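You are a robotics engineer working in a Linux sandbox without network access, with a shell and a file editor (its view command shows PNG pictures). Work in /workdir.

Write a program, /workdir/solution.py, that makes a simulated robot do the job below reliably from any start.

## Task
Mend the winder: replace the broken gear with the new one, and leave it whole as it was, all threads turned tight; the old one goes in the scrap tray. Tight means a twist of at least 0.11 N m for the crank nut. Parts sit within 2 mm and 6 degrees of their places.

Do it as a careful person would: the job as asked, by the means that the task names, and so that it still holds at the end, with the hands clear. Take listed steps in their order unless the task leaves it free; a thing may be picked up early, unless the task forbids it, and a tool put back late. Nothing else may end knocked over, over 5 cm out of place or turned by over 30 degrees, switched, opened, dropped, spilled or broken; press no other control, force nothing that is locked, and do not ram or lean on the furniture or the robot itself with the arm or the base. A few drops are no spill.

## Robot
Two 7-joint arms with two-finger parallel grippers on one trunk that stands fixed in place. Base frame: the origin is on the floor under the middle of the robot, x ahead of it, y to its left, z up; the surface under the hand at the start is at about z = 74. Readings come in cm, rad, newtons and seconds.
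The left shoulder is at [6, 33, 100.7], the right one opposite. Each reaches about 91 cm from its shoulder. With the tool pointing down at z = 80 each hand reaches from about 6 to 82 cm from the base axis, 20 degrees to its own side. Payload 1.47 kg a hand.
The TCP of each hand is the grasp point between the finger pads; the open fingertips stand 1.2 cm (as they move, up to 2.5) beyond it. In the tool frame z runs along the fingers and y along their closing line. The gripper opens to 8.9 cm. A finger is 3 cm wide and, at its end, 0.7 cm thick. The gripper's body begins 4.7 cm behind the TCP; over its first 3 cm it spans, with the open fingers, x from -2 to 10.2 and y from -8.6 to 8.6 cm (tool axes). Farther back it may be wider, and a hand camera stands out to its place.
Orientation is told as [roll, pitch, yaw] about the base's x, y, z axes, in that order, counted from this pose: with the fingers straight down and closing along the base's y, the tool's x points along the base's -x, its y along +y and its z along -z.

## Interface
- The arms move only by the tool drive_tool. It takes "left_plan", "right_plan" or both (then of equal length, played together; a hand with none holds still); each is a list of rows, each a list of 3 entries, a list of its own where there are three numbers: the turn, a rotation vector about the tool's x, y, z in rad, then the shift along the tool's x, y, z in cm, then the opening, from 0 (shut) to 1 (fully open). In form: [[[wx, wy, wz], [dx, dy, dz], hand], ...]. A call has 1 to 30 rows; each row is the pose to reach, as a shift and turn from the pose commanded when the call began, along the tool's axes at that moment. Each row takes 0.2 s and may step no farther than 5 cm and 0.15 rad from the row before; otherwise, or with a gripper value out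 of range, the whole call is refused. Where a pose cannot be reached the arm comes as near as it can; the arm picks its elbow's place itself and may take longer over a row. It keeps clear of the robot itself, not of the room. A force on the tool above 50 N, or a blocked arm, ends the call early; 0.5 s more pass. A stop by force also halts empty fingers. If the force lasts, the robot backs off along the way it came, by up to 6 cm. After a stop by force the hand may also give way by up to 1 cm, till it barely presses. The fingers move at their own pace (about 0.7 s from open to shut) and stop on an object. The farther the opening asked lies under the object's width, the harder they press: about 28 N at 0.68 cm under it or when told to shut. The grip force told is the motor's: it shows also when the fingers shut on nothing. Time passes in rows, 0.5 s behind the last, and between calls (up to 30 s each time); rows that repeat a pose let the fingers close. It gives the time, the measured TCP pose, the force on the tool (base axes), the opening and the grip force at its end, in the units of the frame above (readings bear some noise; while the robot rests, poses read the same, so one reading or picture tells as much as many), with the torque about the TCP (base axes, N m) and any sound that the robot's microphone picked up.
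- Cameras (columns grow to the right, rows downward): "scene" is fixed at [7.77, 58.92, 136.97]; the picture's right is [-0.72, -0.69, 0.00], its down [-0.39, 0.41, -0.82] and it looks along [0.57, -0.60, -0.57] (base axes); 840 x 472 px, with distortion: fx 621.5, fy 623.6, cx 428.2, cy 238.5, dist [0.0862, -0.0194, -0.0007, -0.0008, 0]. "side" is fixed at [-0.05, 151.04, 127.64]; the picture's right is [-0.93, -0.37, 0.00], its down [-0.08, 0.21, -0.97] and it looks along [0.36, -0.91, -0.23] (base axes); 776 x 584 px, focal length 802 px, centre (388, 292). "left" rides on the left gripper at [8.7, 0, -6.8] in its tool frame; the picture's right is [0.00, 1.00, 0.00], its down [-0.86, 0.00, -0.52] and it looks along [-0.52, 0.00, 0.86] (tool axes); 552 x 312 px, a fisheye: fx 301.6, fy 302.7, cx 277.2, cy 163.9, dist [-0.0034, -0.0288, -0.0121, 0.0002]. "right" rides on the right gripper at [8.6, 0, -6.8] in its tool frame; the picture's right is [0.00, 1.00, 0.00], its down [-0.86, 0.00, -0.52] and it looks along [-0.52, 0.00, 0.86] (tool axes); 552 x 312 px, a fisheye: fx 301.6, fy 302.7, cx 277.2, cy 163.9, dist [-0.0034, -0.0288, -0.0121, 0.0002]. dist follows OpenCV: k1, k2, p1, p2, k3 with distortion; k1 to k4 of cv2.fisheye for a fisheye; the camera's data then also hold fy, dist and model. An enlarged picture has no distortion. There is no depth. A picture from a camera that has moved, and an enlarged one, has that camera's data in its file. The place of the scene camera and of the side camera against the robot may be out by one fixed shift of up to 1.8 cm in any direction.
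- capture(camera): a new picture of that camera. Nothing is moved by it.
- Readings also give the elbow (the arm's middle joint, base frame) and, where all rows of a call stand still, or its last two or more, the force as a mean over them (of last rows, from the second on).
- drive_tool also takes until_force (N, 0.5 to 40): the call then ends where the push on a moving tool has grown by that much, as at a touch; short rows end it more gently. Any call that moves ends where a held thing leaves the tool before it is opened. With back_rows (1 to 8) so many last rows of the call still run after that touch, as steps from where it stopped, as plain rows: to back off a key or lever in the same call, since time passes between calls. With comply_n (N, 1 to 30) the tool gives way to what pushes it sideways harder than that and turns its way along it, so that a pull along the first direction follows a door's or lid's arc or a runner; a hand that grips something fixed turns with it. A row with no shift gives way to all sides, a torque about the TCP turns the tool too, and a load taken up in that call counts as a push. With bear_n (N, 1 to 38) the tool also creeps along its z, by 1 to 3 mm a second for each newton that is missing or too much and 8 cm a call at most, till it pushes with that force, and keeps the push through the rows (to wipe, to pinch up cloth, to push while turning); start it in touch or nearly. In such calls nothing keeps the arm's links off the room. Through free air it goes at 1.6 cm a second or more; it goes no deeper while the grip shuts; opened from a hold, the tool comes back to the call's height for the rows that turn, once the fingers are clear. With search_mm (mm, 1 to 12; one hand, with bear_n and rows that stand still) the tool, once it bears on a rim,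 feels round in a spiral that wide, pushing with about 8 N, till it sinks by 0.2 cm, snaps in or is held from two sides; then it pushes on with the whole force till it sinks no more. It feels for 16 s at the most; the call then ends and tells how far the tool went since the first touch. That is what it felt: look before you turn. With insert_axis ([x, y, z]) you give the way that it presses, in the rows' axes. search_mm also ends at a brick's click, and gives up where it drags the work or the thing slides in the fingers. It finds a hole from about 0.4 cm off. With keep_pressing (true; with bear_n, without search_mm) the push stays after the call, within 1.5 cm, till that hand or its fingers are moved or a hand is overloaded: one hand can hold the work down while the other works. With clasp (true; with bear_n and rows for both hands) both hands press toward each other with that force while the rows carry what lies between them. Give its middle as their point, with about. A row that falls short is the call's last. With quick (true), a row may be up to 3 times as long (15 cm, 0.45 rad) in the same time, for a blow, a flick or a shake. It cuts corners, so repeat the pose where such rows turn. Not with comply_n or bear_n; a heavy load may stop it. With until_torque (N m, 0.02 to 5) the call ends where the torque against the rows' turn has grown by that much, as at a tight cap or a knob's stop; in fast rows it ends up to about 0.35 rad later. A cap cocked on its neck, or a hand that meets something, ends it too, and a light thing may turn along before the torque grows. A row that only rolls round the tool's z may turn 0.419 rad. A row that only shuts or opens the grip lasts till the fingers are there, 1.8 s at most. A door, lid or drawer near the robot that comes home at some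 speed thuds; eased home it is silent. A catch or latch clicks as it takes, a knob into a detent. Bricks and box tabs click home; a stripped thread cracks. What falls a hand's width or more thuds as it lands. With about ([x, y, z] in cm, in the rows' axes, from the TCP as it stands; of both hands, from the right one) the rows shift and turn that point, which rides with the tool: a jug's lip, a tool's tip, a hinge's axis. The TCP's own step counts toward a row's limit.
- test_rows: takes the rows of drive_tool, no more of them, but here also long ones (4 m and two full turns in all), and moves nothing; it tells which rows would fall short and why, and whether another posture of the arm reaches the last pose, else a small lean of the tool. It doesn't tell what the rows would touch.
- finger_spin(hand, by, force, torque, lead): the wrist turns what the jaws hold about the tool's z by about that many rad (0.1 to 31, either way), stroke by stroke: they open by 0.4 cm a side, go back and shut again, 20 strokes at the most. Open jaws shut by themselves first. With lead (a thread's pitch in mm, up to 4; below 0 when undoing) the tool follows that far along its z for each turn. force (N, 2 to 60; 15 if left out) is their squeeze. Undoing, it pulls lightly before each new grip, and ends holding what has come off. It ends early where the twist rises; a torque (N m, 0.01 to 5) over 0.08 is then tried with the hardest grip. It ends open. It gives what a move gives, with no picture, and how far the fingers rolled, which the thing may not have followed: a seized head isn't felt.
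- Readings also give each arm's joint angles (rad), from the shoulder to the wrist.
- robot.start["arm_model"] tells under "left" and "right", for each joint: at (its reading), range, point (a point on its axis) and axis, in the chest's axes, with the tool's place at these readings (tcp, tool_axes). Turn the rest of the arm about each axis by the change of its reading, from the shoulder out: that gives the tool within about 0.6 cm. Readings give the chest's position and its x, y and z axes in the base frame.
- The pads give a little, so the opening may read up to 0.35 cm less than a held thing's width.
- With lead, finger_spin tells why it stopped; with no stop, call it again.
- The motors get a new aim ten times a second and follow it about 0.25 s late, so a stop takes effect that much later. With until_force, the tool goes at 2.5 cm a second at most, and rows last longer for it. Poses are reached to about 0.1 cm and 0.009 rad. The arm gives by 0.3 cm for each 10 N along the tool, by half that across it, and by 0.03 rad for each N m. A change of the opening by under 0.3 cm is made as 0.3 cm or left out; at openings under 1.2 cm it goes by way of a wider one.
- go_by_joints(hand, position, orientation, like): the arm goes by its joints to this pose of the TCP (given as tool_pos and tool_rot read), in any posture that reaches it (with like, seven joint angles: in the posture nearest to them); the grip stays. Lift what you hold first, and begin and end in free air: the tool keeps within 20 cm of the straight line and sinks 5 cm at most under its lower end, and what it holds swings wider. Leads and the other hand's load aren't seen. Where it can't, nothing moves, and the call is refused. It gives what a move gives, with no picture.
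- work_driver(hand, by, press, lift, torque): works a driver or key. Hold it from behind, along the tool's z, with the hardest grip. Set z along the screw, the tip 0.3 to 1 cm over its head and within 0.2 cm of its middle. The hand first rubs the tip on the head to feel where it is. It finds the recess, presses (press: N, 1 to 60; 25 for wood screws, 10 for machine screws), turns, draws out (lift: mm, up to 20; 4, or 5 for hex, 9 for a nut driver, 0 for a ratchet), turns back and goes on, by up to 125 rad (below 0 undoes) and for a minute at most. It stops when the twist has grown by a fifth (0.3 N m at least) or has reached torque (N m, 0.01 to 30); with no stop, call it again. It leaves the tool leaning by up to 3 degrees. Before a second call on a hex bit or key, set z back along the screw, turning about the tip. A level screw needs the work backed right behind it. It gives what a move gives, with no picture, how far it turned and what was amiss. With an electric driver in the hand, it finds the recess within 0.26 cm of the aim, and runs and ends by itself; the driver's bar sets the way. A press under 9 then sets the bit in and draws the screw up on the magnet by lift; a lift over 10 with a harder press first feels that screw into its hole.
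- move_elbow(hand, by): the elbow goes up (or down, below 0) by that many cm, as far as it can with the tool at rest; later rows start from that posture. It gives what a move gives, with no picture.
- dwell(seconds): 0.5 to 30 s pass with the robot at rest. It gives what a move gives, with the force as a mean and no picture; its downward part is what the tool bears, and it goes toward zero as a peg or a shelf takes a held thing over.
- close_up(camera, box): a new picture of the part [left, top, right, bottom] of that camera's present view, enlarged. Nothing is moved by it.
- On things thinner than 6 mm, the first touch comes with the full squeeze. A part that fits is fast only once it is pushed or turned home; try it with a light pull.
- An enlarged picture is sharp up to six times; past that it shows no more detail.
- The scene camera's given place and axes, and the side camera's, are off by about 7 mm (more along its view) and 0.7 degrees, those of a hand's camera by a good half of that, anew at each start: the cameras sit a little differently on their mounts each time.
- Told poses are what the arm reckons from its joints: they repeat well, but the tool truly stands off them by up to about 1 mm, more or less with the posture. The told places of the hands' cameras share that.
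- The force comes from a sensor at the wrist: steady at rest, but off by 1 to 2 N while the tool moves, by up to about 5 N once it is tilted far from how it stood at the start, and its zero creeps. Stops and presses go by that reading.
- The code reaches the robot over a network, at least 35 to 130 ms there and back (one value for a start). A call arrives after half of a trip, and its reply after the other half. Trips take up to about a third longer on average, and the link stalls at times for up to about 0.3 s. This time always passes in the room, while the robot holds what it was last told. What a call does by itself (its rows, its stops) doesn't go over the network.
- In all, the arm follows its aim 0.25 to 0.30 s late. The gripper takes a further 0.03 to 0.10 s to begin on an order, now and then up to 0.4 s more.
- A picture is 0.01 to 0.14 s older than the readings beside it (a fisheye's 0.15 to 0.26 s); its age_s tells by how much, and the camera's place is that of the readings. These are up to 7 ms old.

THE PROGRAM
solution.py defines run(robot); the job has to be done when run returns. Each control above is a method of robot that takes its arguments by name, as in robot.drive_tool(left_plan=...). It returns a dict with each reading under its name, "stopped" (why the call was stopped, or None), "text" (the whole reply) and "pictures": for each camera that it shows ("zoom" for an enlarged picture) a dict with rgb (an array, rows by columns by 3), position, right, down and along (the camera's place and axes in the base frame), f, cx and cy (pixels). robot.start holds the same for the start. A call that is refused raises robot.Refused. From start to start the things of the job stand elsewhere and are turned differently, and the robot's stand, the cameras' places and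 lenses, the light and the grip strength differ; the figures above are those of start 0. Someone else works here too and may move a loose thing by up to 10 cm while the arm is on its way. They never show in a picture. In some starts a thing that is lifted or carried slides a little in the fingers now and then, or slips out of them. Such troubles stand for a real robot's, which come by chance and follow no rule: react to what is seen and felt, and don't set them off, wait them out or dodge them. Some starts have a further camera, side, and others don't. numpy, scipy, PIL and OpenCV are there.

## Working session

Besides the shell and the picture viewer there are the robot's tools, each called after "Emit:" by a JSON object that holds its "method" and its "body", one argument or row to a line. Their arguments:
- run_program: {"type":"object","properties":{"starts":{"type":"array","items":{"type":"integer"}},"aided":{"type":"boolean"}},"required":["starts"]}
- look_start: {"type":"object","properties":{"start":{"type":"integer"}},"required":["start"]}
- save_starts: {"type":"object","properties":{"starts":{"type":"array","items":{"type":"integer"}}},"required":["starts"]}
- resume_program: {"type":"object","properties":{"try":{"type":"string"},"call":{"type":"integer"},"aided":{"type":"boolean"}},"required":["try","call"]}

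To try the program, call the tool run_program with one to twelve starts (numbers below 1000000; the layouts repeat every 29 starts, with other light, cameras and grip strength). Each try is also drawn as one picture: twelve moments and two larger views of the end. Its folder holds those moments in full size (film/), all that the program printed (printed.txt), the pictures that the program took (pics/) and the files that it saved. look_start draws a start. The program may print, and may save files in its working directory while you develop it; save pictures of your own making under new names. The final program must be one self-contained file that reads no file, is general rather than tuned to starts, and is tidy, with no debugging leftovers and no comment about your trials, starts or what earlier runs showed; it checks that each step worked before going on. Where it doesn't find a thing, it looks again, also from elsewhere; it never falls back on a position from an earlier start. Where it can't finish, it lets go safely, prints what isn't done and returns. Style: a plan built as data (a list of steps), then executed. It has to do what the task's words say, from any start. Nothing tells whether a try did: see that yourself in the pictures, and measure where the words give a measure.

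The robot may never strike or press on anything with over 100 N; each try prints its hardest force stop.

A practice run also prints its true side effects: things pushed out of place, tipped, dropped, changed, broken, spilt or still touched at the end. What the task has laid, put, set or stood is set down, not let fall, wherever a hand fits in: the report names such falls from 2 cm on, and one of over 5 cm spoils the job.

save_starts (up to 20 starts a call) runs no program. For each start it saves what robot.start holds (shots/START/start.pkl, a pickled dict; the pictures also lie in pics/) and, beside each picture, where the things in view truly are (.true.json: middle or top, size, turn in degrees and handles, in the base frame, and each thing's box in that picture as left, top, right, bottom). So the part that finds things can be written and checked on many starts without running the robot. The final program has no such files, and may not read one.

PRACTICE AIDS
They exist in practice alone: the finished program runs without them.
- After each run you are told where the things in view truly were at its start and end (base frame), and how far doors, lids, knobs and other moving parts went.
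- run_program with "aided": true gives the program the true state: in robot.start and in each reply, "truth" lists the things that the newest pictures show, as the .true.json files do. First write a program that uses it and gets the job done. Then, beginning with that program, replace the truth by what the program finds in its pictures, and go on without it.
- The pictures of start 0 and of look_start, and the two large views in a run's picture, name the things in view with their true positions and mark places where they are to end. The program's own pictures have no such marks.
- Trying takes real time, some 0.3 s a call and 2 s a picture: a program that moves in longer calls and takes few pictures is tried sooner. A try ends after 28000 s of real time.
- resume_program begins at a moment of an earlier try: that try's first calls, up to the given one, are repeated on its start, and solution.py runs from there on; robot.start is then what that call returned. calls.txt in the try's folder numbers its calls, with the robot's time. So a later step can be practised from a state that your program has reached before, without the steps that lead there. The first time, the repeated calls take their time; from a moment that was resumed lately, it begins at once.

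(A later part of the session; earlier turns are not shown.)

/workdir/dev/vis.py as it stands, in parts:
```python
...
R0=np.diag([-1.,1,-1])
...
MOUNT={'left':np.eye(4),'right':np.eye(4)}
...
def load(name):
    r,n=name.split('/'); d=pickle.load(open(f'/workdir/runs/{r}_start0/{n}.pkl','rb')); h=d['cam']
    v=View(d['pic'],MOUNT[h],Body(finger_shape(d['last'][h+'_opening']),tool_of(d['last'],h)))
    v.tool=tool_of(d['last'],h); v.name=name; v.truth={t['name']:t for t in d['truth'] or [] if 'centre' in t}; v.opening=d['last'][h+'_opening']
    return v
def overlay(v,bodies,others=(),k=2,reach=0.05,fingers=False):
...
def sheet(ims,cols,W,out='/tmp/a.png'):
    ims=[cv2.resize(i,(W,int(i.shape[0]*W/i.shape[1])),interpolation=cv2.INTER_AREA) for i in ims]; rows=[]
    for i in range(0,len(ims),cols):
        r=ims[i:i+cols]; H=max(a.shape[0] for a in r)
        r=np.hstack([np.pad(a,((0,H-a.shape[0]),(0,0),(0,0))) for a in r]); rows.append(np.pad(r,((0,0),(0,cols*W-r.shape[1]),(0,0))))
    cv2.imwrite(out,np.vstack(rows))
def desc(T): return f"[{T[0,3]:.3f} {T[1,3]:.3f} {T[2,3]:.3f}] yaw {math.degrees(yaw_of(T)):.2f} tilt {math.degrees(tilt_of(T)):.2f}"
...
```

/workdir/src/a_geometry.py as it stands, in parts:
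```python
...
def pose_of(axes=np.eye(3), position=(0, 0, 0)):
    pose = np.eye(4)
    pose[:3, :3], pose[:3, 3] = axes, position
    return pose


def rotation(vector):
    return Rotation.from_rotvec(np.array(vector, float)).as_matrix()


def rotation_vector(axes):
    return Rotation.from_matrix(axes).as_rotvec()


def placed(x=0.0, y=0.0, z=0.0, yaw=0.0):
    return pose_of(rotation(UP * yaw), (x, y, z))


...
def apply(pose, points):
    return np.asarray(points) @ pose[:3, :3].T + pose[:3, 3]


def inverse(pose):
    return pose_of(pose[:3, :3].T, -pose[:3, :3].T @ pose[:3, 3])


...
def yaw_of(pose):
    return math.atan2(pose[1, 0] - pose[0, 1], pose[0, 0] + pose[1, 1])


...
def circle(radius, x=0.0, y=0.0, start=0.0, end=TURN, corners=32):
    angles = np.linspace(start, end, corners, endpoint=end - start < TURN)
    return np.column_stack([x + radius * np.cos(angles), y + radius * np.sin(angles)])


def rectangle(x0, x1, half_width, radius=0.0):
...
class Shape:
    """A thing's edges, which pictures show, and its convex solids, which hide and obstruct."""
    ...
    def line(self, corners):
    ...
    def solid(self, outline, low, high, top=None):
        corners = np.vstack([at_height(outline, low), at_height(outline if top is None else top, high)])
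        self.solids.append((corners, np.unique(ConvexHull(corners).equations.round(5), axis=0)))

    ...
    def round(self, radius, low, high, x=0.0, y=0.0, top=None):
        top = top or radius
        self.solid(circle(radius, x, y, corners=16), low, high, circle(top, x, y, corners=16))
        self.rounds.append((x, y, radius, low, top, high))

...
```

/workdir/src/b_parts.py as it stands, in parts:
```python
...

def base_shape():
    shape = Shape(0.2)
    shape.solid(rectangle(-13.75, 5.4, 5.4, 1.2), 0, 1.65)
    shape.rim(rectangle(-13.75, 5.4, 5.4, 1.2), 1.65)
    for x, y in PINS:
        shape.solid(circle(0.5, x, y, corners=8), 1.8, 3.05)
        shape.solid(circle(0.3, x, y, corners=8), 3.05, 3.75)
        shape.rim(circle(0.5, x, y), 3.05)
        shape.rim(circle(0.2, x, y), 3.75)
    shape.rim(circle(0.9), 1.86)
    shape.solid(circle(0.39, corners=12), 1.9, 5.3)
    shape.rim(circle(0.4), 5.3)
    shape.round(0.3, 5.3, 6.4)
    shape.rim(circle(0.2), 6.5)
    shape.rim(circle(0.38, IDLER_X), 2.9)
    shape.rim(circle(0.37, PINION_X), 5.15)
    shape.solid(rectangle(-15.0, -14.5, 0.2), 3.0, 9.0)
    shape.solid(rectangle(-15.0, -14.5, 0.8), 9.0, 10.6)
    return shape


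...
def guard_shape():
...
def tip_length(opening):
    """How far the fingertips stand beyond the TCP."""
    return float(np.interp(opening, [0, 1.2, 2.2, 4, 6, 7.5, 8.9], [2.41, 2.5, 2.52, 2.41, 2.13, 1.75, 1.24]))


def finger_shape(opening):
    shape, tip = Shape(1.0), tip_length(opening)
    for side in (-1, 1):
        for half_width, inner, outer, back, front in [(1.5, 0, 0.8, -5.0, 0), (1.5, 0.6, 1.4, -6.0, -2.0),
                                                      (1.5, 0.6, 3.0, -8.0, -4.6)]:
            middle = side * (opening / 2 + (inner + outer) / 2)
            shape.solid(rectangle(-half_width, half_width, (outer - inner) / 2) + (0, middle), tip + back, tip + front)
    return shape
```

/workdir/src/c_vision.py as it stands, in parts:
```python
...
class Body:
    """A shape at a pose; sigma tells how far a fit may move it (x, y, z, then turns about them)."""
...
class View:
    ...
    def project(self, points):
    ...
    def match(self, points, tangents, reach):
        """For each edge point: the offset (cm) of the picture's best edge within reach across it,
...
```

View /tmp/a.png

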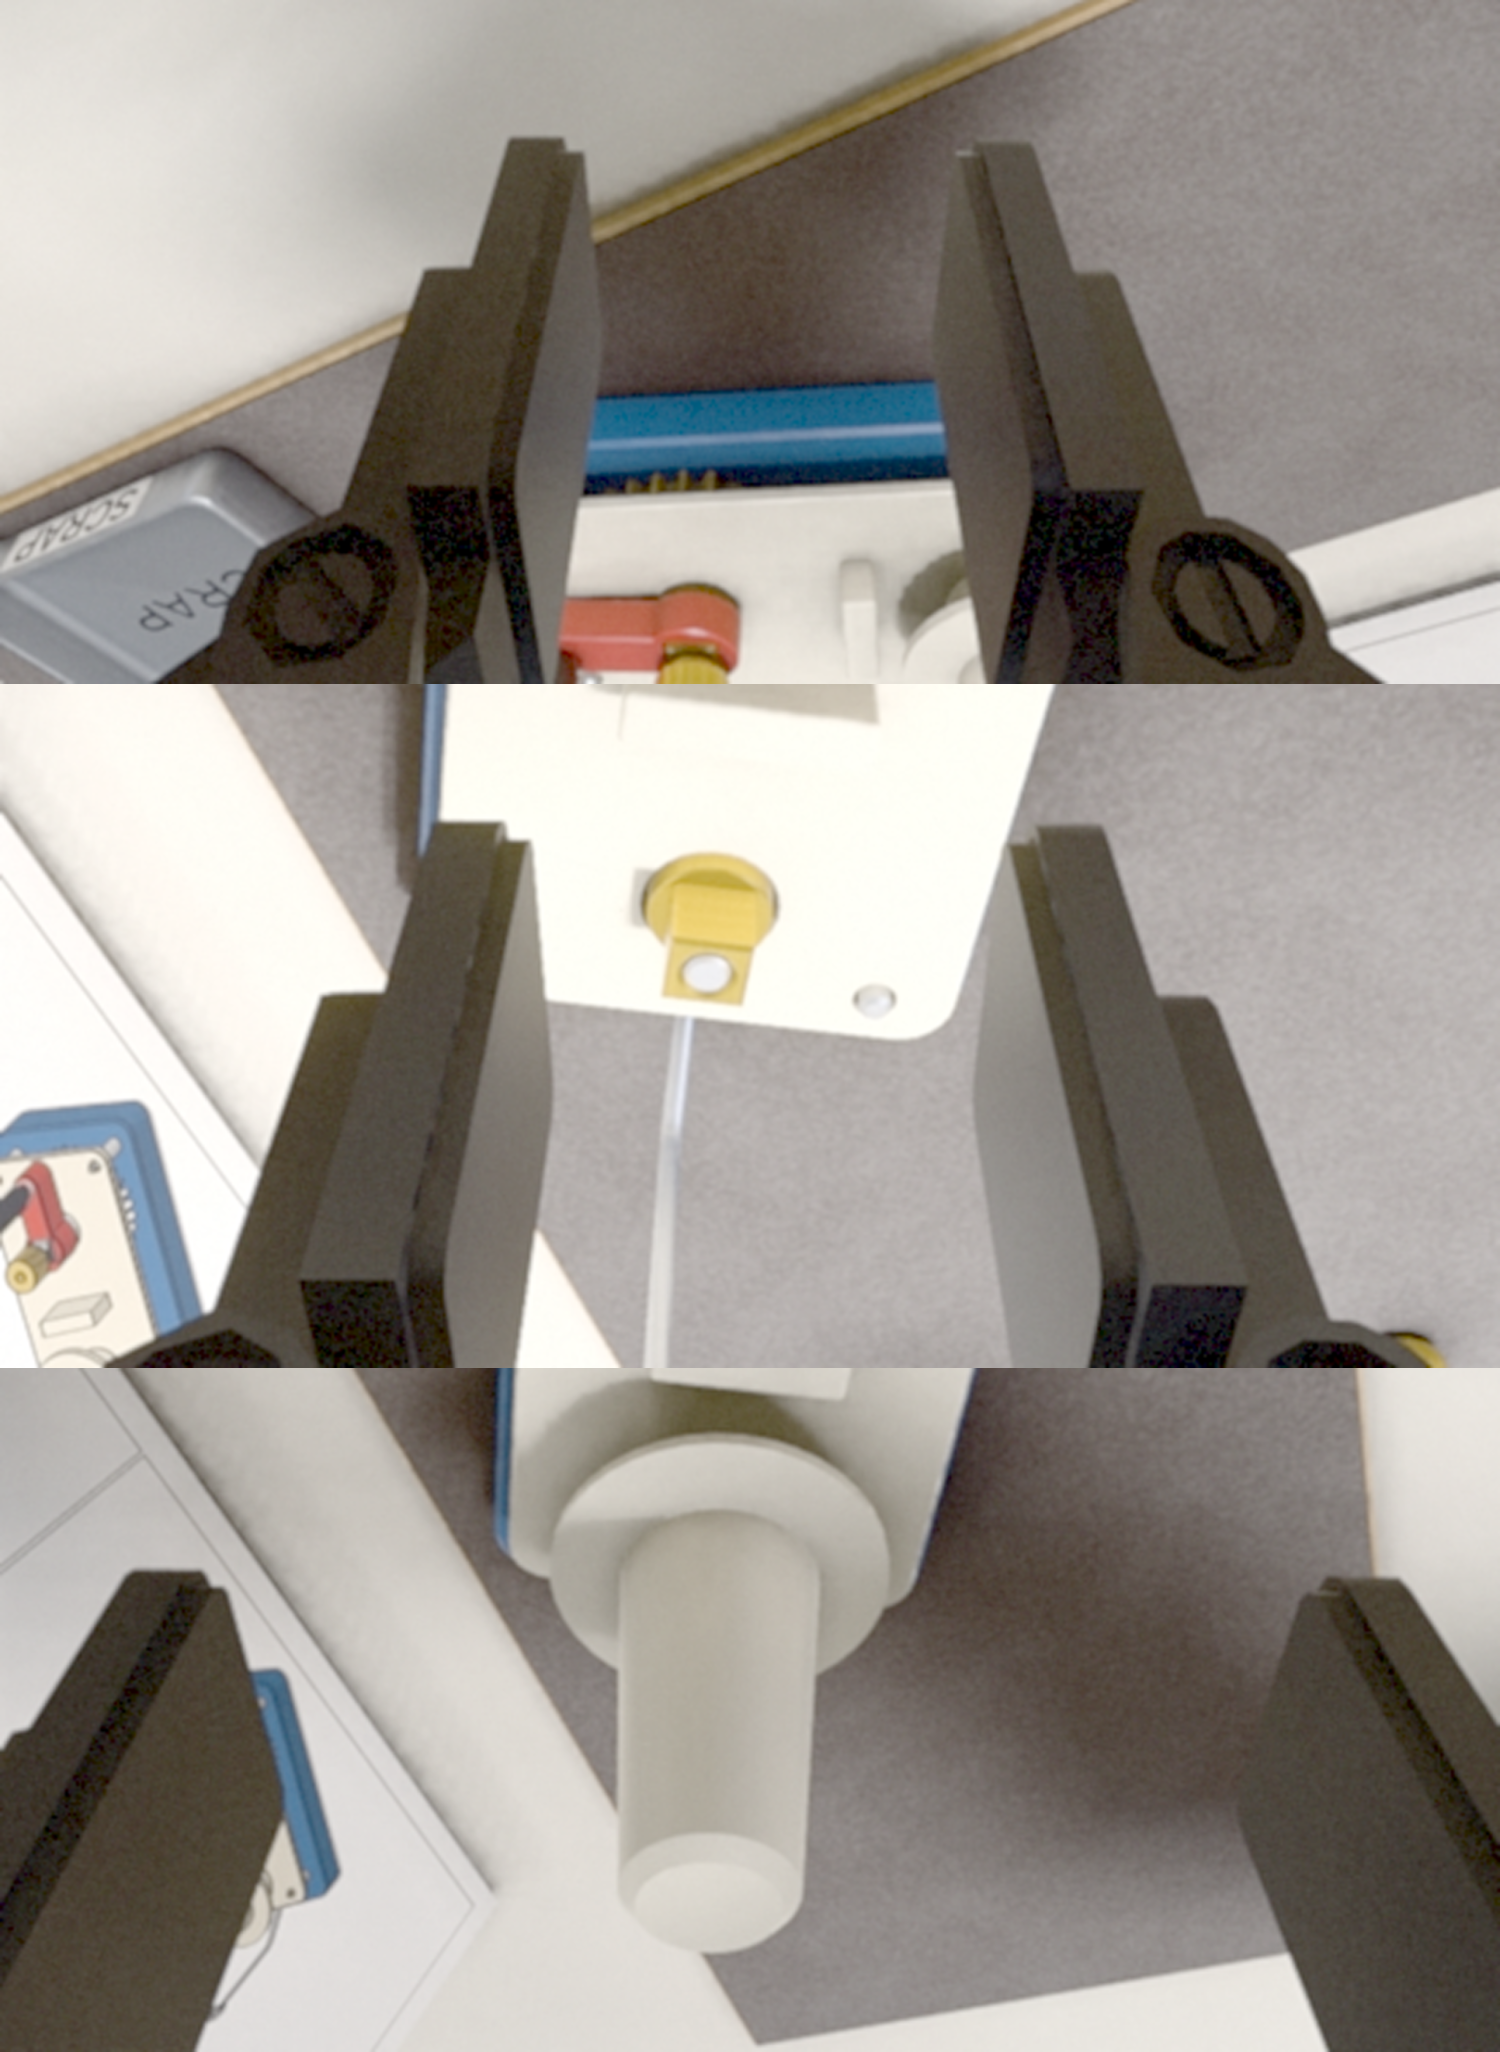

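```bash
cd /workdir && python - <<'E'
s=open('src/b_parts.py').read()
a=s.index('def finger_shape')
s=s[:a]+'''def finger_shape(opening):
    """Both fingers in the tool's frame, with the outline that the hand's camera sees of them."""
    shape, tip = Shape(0.08), tip_length(opening)
    for side in (-1, 1):
        origin, mirror = np.array([0, side * opening / 2, tip]), (1, side, 1)
        for half_width, inner, outer, back, front in [(1.5, 0, 0.72, -5.0, 0), (1.2, 0.6, 1.3, -6.0, -1.4),
                                                      (1.4, 0.6, 2.6, -8.0, -4.3)]:
            outline = rectangle(-half_width, half_width, (outer - inner) / 2) + (0, origin[1] + side * (inner + outer) / 2)
            shape.solid(outline, tip + back, tip + front)
        for ends in FINGER_OUTLINE:
            shape.lines.append(shape.line(origin + np.array(ends) * mirror))
    return shape
'''
s=s.replace("\n\ndef base_shape",'''FINGER_OUTLINE = [[(1.5, 0.7, -1.9), (1.5, 0.7, -0.4)], [(1.4, 0.3, -0.1), (1.4, 0.62, -0.1)],
                  [(1.0, 0.0, -0.1), (-1.0, 0.0, -0.1)], [(-1.4, 0.0, -0.6), (-1.4, 0.0, -3.6)],
                  [(0.9, 0.85, -1.6), (0.9, 1.15, -1.6)], [(0.9, 1.25, -1.9), (0.9, 1.25, -3.8)]]


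def base_shape''')
open('src/b_parts.py','w').write(s)
E
cat > dev/m5.py <<'E'
exec(open('/workdir/dev/vis.py').read())
ims=[]
print(MOUNT['left'][:3,3],rotation_vector(MOUNT['left'][:3,:3]))
for n in ('015/f8.88','015/w3','015/w0','015/f6','015/f4.5','015/f3.6','008/a3','008/a0','015/f2.0','015/f1.4'):
    v=load(n); out=[]
    for p,t in v.fingers.shape.lines:
        P=apply(v.tool,p); px=v.project(P); ok=np.all((px>5)&(px<546),axis=1)
        if ok.sum()<3: out.append(np.nan); continue
        off,g,cl,sc=v.match(P[ok],t[ok]@v.tool[:3,:3].T,0.25); g=g@v.tool[:3,:3]
        k=np.abs(g.mean(0)).argmax(); 
        if abs(t[0,1])>.5: k=2
        out.append(np.median(off/g[:,k]))
    out=np.array(out); L,R=out[:6],out[6:]; s=np.array([-1,1,-1,-1,1,-1])
    print(n,v.opening,'sym',(s*L+R)/2,'asym',(-s*L+R)/2)
    v.rgb=(255*(v.rgb/255.)**.45).astype(np.uint8); im=overlay(v,[],k=3,fingers=True)
    for p,t in v.fingers.shape.lines:
        for q in (v.project(apply(v.tool,p))+.5)*3: cv2.circle(im,(int(q[0]),int(q[1])),2,(0,0,255),-1)
    ims.append(im[900:])
sheet([ims[1],ims[3],ims[6],ims[9]],2,1000)
E
python dev/m5.py
```

```text
[-0.027 -0.027  0.477] [ 0.003 -0.003  0.001]
015/f8.88 8.88 sym [-0.031 -0.039  0.006 -0.07   0.03     nan] asym [ 0.061 -0.041  0.063  0.044  0.002    nan]
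015/w3 8.84 sym [ 0.01   0.038 -0.007 -0.04     nan    nan] asym [-0.029 -0.039 -0.026 -0.046    nan    nan]
015/w0 8.84 sym [-0.02  -0.02   0.001 -0.058    nan    nan] asym [ 0.061 -0.04   0.081  0.052    nan    nan]
015/f6 6.01 sym [-0.032 -0.029 -0.007 -0.052  0.184  0.001] asym [ 0.07  -0.042  0.063  0.051  0.05   0.055]
015/f4.5 4.47 sym [-0.005 -0.003  0.006 -0.019  0.223  0.046] asym [ 0.075 -0.036  0.065  0.055 -0.064  0.062]
015/f3.6 3.59 sym [-0.013 -0.004 -0.004 -0.019  0.27   0.051] asym [ 0.079 -0.039  0.065  0.053 -0.024  0.066]
008/a3 3.49 sym [ 0.003  0.123 -0.02  -0.021  0.371  0.07 ] asym [-0.016 -0.022 -0.035 -0.045 -0.014 -0.025]
008/a0 3.49 sym [-0.03   0.017 -0.017 -0.037  0.264  0.036] asym [ 0.075  0.015  0.067  0.05  -0.01   0.062]
015/f2.0 1.99 sym [-0.01   0.037 -0.003 -0.005  0.249  0.073] asym [ 0.082  0.021  0.063  0.053 -0.023  0.068]
015/f1.4 1.41 sym [-0.016  0.044  0.026 -0.005  0.172  0.073] asym [0.084 0.025 0.023 0.053 0.06  0.069]
```

View /tmp/a.png

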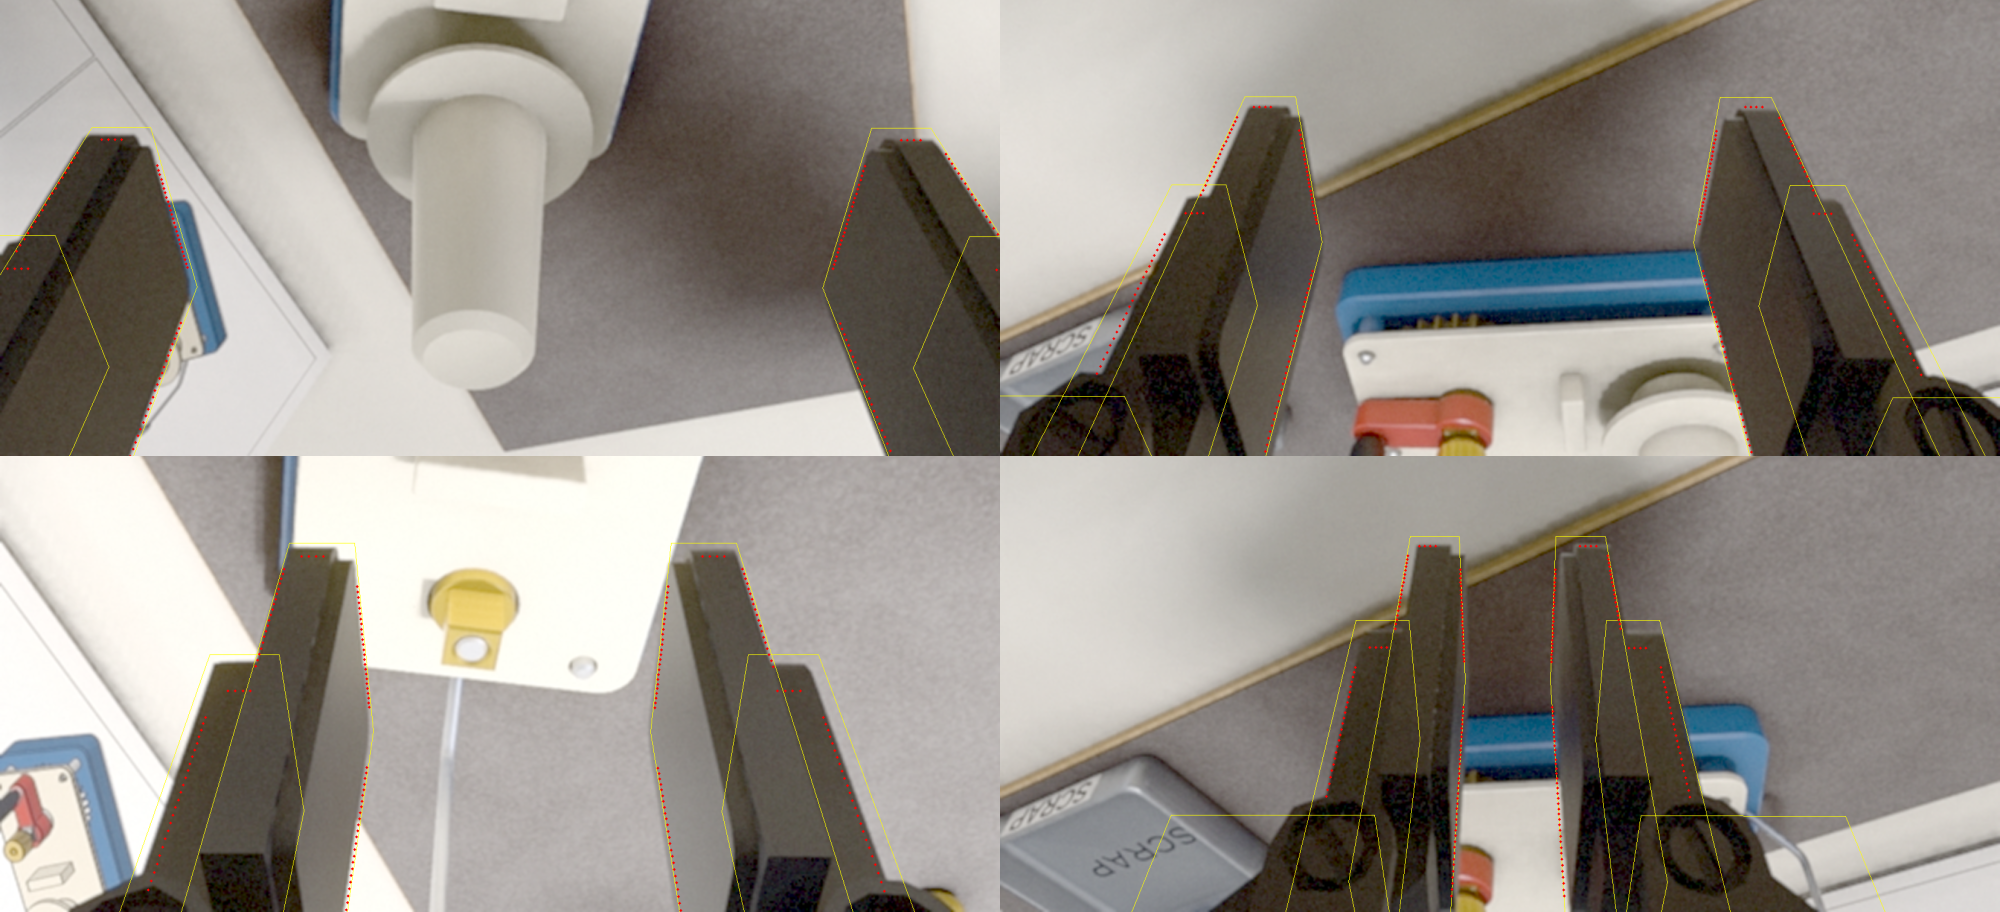

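```bash
cd /workdir && cat > dev/m6.py <<'E'
exec(open('/workdir/dev/vis.py').read())
for n in ('015/f8.88','015/w0','015/w1','015/w2','015/w3','008/a0','008/a1','008/a2','008/a3','015/t0','015/t1','015/t2','015/h2'):
    v=load(n); M=inverse(v.tool)@v.told
    print(n,M[:3,3],rotation_vector(M[:3,:3]),v.tool[:3,3],round(yaw_of(v.tool@pose_of(R0)),2),v.focal[0],v.centre)
E
python dev/m6.py
```

```text
015/f8.88 [ 8.588  0.029 -6.757] [-0.425 -0.426  1.528] [38.05 30.03 92.  ] -0.6 421.0 [278.5 293.4]
015/w0 [ 8.597  0.029 -6.747] [-0.426 -0.426  1.528] [56.3  20.08 93.57] -0.6 453.1 [276.3 278.9]
015/w1 [ 8.664  0.068 -6.71 ] [-0.427 -0.426  1.529] [62.11 21.41 93.65] -2.1 453.7 [278.5 277.8]
015/w2 [ 8.743  0.008 -6.767] [-0.425 -0.425  1.529] [63.76 15.74 93.56] 2.69 453.7 [278.5 277.8]
015/w3 [ 8.653 -0.068 -6.733] [-0.426 -0.426  1.527] [58.31 13.63 93.59] 1.19 453.1 [276.3 278.9]
008/a0 [ 8.593  0.015 -6.767] [-0.426 -0.426  1.528] [57.37 20.45 91.96] -0.89 555.0 [276.3 275.6]
008/a1 [ 8.668  0.079 -6.708] [-0.427 -0.426  1.529] [61.67 20.81 92.07] -2.08 554.5 [276.3 278. ]
008/a2 [ 8.726 -0.    -6.75 ] [-0.425 -0.425  1.528] [63.05 15.65 91.97] 2.62 555.0 [276.3 275.6]
008/a3 [ 8.677 -0.059 -6.757] [-0.425 -0.426  1.529] [58.37 13.94 92.03] 1.2 555.0 [276.3 275.6]
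015/t0 [ 8.702  0.05  -6.715] [-0.426 -0.426  1.528] [39.88 31.49 88.33] -2.1 767.9 [279.4 278.4]
015/t1 [ 8.726  0.007 -6.78 ] [-0.424 -0.426  1.528] [40.53 29.32 88.29] 2.69 768.4 [276.5 278.5]
015/t2 [ 8.632 -0.083 -6.767] [-0.424 -0.426  1.527] [38.39 28.36 88.29] 1.18 768.8 [276.3 275.4]
015/h2 [ 8.636  0.072 -6.807] [-0.426 -0.426  1.528] [ 40.02  55.01 104.97] -1.58 421.0 [278.5 293.4]
```

```bash
cd /workdir && cat > dev/m6.py <<'E'
exec(open('/workdir/dev/vis.py').read())
NOM=pose_of(rotation([-.4257,-.4257,1.528]),[8.66,0,-6.75])
W=placed(57.93,14.17,74.8,math.radians(-120))
for mode in 'AB':
  for names,sh,z in ((['008/a0','008/a1','008/a2','008/a3'],guard_shape(),3.05),(['009/m0','009/m1','009/m2','009/m3'],base_shape(),0),(['011/h0','011/h1','011/h2','011/h3'],base_shape(),0),(['015/w0','015/w1','015/w2','015/w3'],guard_shape(),3.05)):
    V=[load(n) for n in names]
    if mode=='B':
        for v in V: v.told[:3,3]=v.tool[:3,3]+v.told[:3,:3]@NOM[:3,:3].T@NOM[:3,3]
    b=Body(sh,W@placed(z=z),[1,1,1e-4,1e-4,1e-4,.2]); fit([b],V,mount=MOUNT['left'],reaches=(.25,.15,.1,.08,.05))
    print(mode,names[0],desc(b.pose),round(b.score,2),MOUNT['left'][:3,3],rotation_vector(MOUNT['left'][:3,:3]))
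    for v in V:
        c=Body(sh,b.pose,[1,1,1,.1,.1,.2]); fit([c],[v],reaches=(.15,.1,.05)); print('      ',(inverse(b.pose)@c.pose)[:3,3],np.degrees(rotation_vector((inverse(b.pose)@c.pose)[:3,:3])))
E
python dev/m6.py
```

```text
A 008/a0 [57.979 14.195 77.850] yaw -119.97 tilt 0.00 0.77 [-0.016 -0.124  0.514] [ 0.    -0.004 -0.003]
       [-0.013 -0.011  0.038] [ 0.089 -0.181 -0.099]
       [ 0.005 -0.014 -0.017] [-0.205  0.027  0.005]
       [ 0.02  -0.009 -0.041] [-0.054  0.23  -0.087]
       [ 0.    -0.005  0.031] [ 0.284 -0.09  -0.052]
A 009/m0 [57.878 14.131 74.800] yaw -119.86 tilt 0.00 0.87 [-0.034 -0.058  0.486] [ 0.002 -0.003 -0.   ]
       [-0.008  0.003  0.009] [-0.009  0.044  0.019]
       [-0.012 -0.017  0.015] [-0.084 -0.057 -0.046]
       [ 0.019 -0.004 -0.015] [0.007 0.039 0.007]
       [-0.007  0.004 -0.018] [ 0.129  0.033 -0.017]
A 011/h0 [57.973 14.217 74.800] yaw -120.12 tilt 0.00 0.84 [-0.027 -0.046  0.473] [ 0.002 -0.003 -0.   ]
       [-0.009  0.003 -0.019] [ 0.157  0.057 -0.001]
       [ 0.014 -0.002 -0.025] [0.068 0.021 0.006]
       [-0.005 -0.016  0.013] [-0.06   0.005 -0.049]
       [-0.015 -0.009  0.032] [-0.007 -0.01  -0.005]
A 015/w0 [58.038 14.201 77.850] yaw -119.77 tilt 0.00 0.62 [-0.126 -0.119  0.523] [0.001 0.    0.001]
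       [-0.041 -0.008  0.047] [ 0.215 -0.698 -0.298]
       [ 0.003 -0.013 -0.009] [ 0.151 -0.032 -0.006]
       [ 0.003 -0.002 -0.023] [ 0.219 -0.022 -0.134]
       [0.007 0.006 0.016] [-0.761  0.035  0.069]
B 008/a0 [57.914 14.232 77.850] yaw -119.95 tilt 0.00 0.76 [ 0.005 -0.105  0.508] [ 0.001 -0.005 -0.003]
       [-0.024 -0.01   0.023] [ 0.018 -0.196 -0.105]
       [ 0.005 -0.015  0.02 ] [-0.258  0.073 -0.009]
       [ 0.024 -0.001 -0.034] [-0.008  0.287 -0.102]
       [-0.006 -0.004  0.034] [ 0.339 -0.129 -0.069]
B 009/m0 [57.811 14.155 74.800] yaw -119.82 tilt 0.00 0.87 [-0.055 -0.059  0.482] [ 0.002 -0.003 -0.001]
       [-0.01   0.005 -0.005] [0.008 0.06  0.027]
       [-0.01  -0.007  0.027] [-0.063 -0.067 -0.038]
       [ 0.004 -0.018 -0.021] [-0.003  0.018  0.015]
       [ 0.006  0.007 -0.018] [ 0.107  0.04  -0.008]
B 011/h0 [57.907 14.250 74.800] yaw -120.13 tilt 0.00 0.84 [-0.059 -0.048  0.468] [ 0.002 -0.002 -0.   ]
       [ 0.001  0.001 -0.02 ] [0.098 0.057 0.021]
       [-0.006  0.001 -0.005] [ 0.059 -0.038  0.029]
       [ 0.005 -0.004  0.004] [-0.002 -0.005 -0.027]
       [-0.006 -0.002  0.011] [0.023 0.04  0.017]
B 015/w0 [57.972 14.225 77.850] yaw -119.80 tilt 0.00 0.62 [-0.127 -0.117  0.536] [0.002 0.    0.001]
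       [-0.032 -0.003  0.034] [ 0.2   -0.672 -0.286]
       [-0.011 -0.007  0.007] [ 0.177 -0.015  0.006]
       [-0.    -0.026 -0.043] [ 0.241 -0.046 -0.124]
       [0.016 0.008 0.012] [-0.784  0.014  0.081]
```

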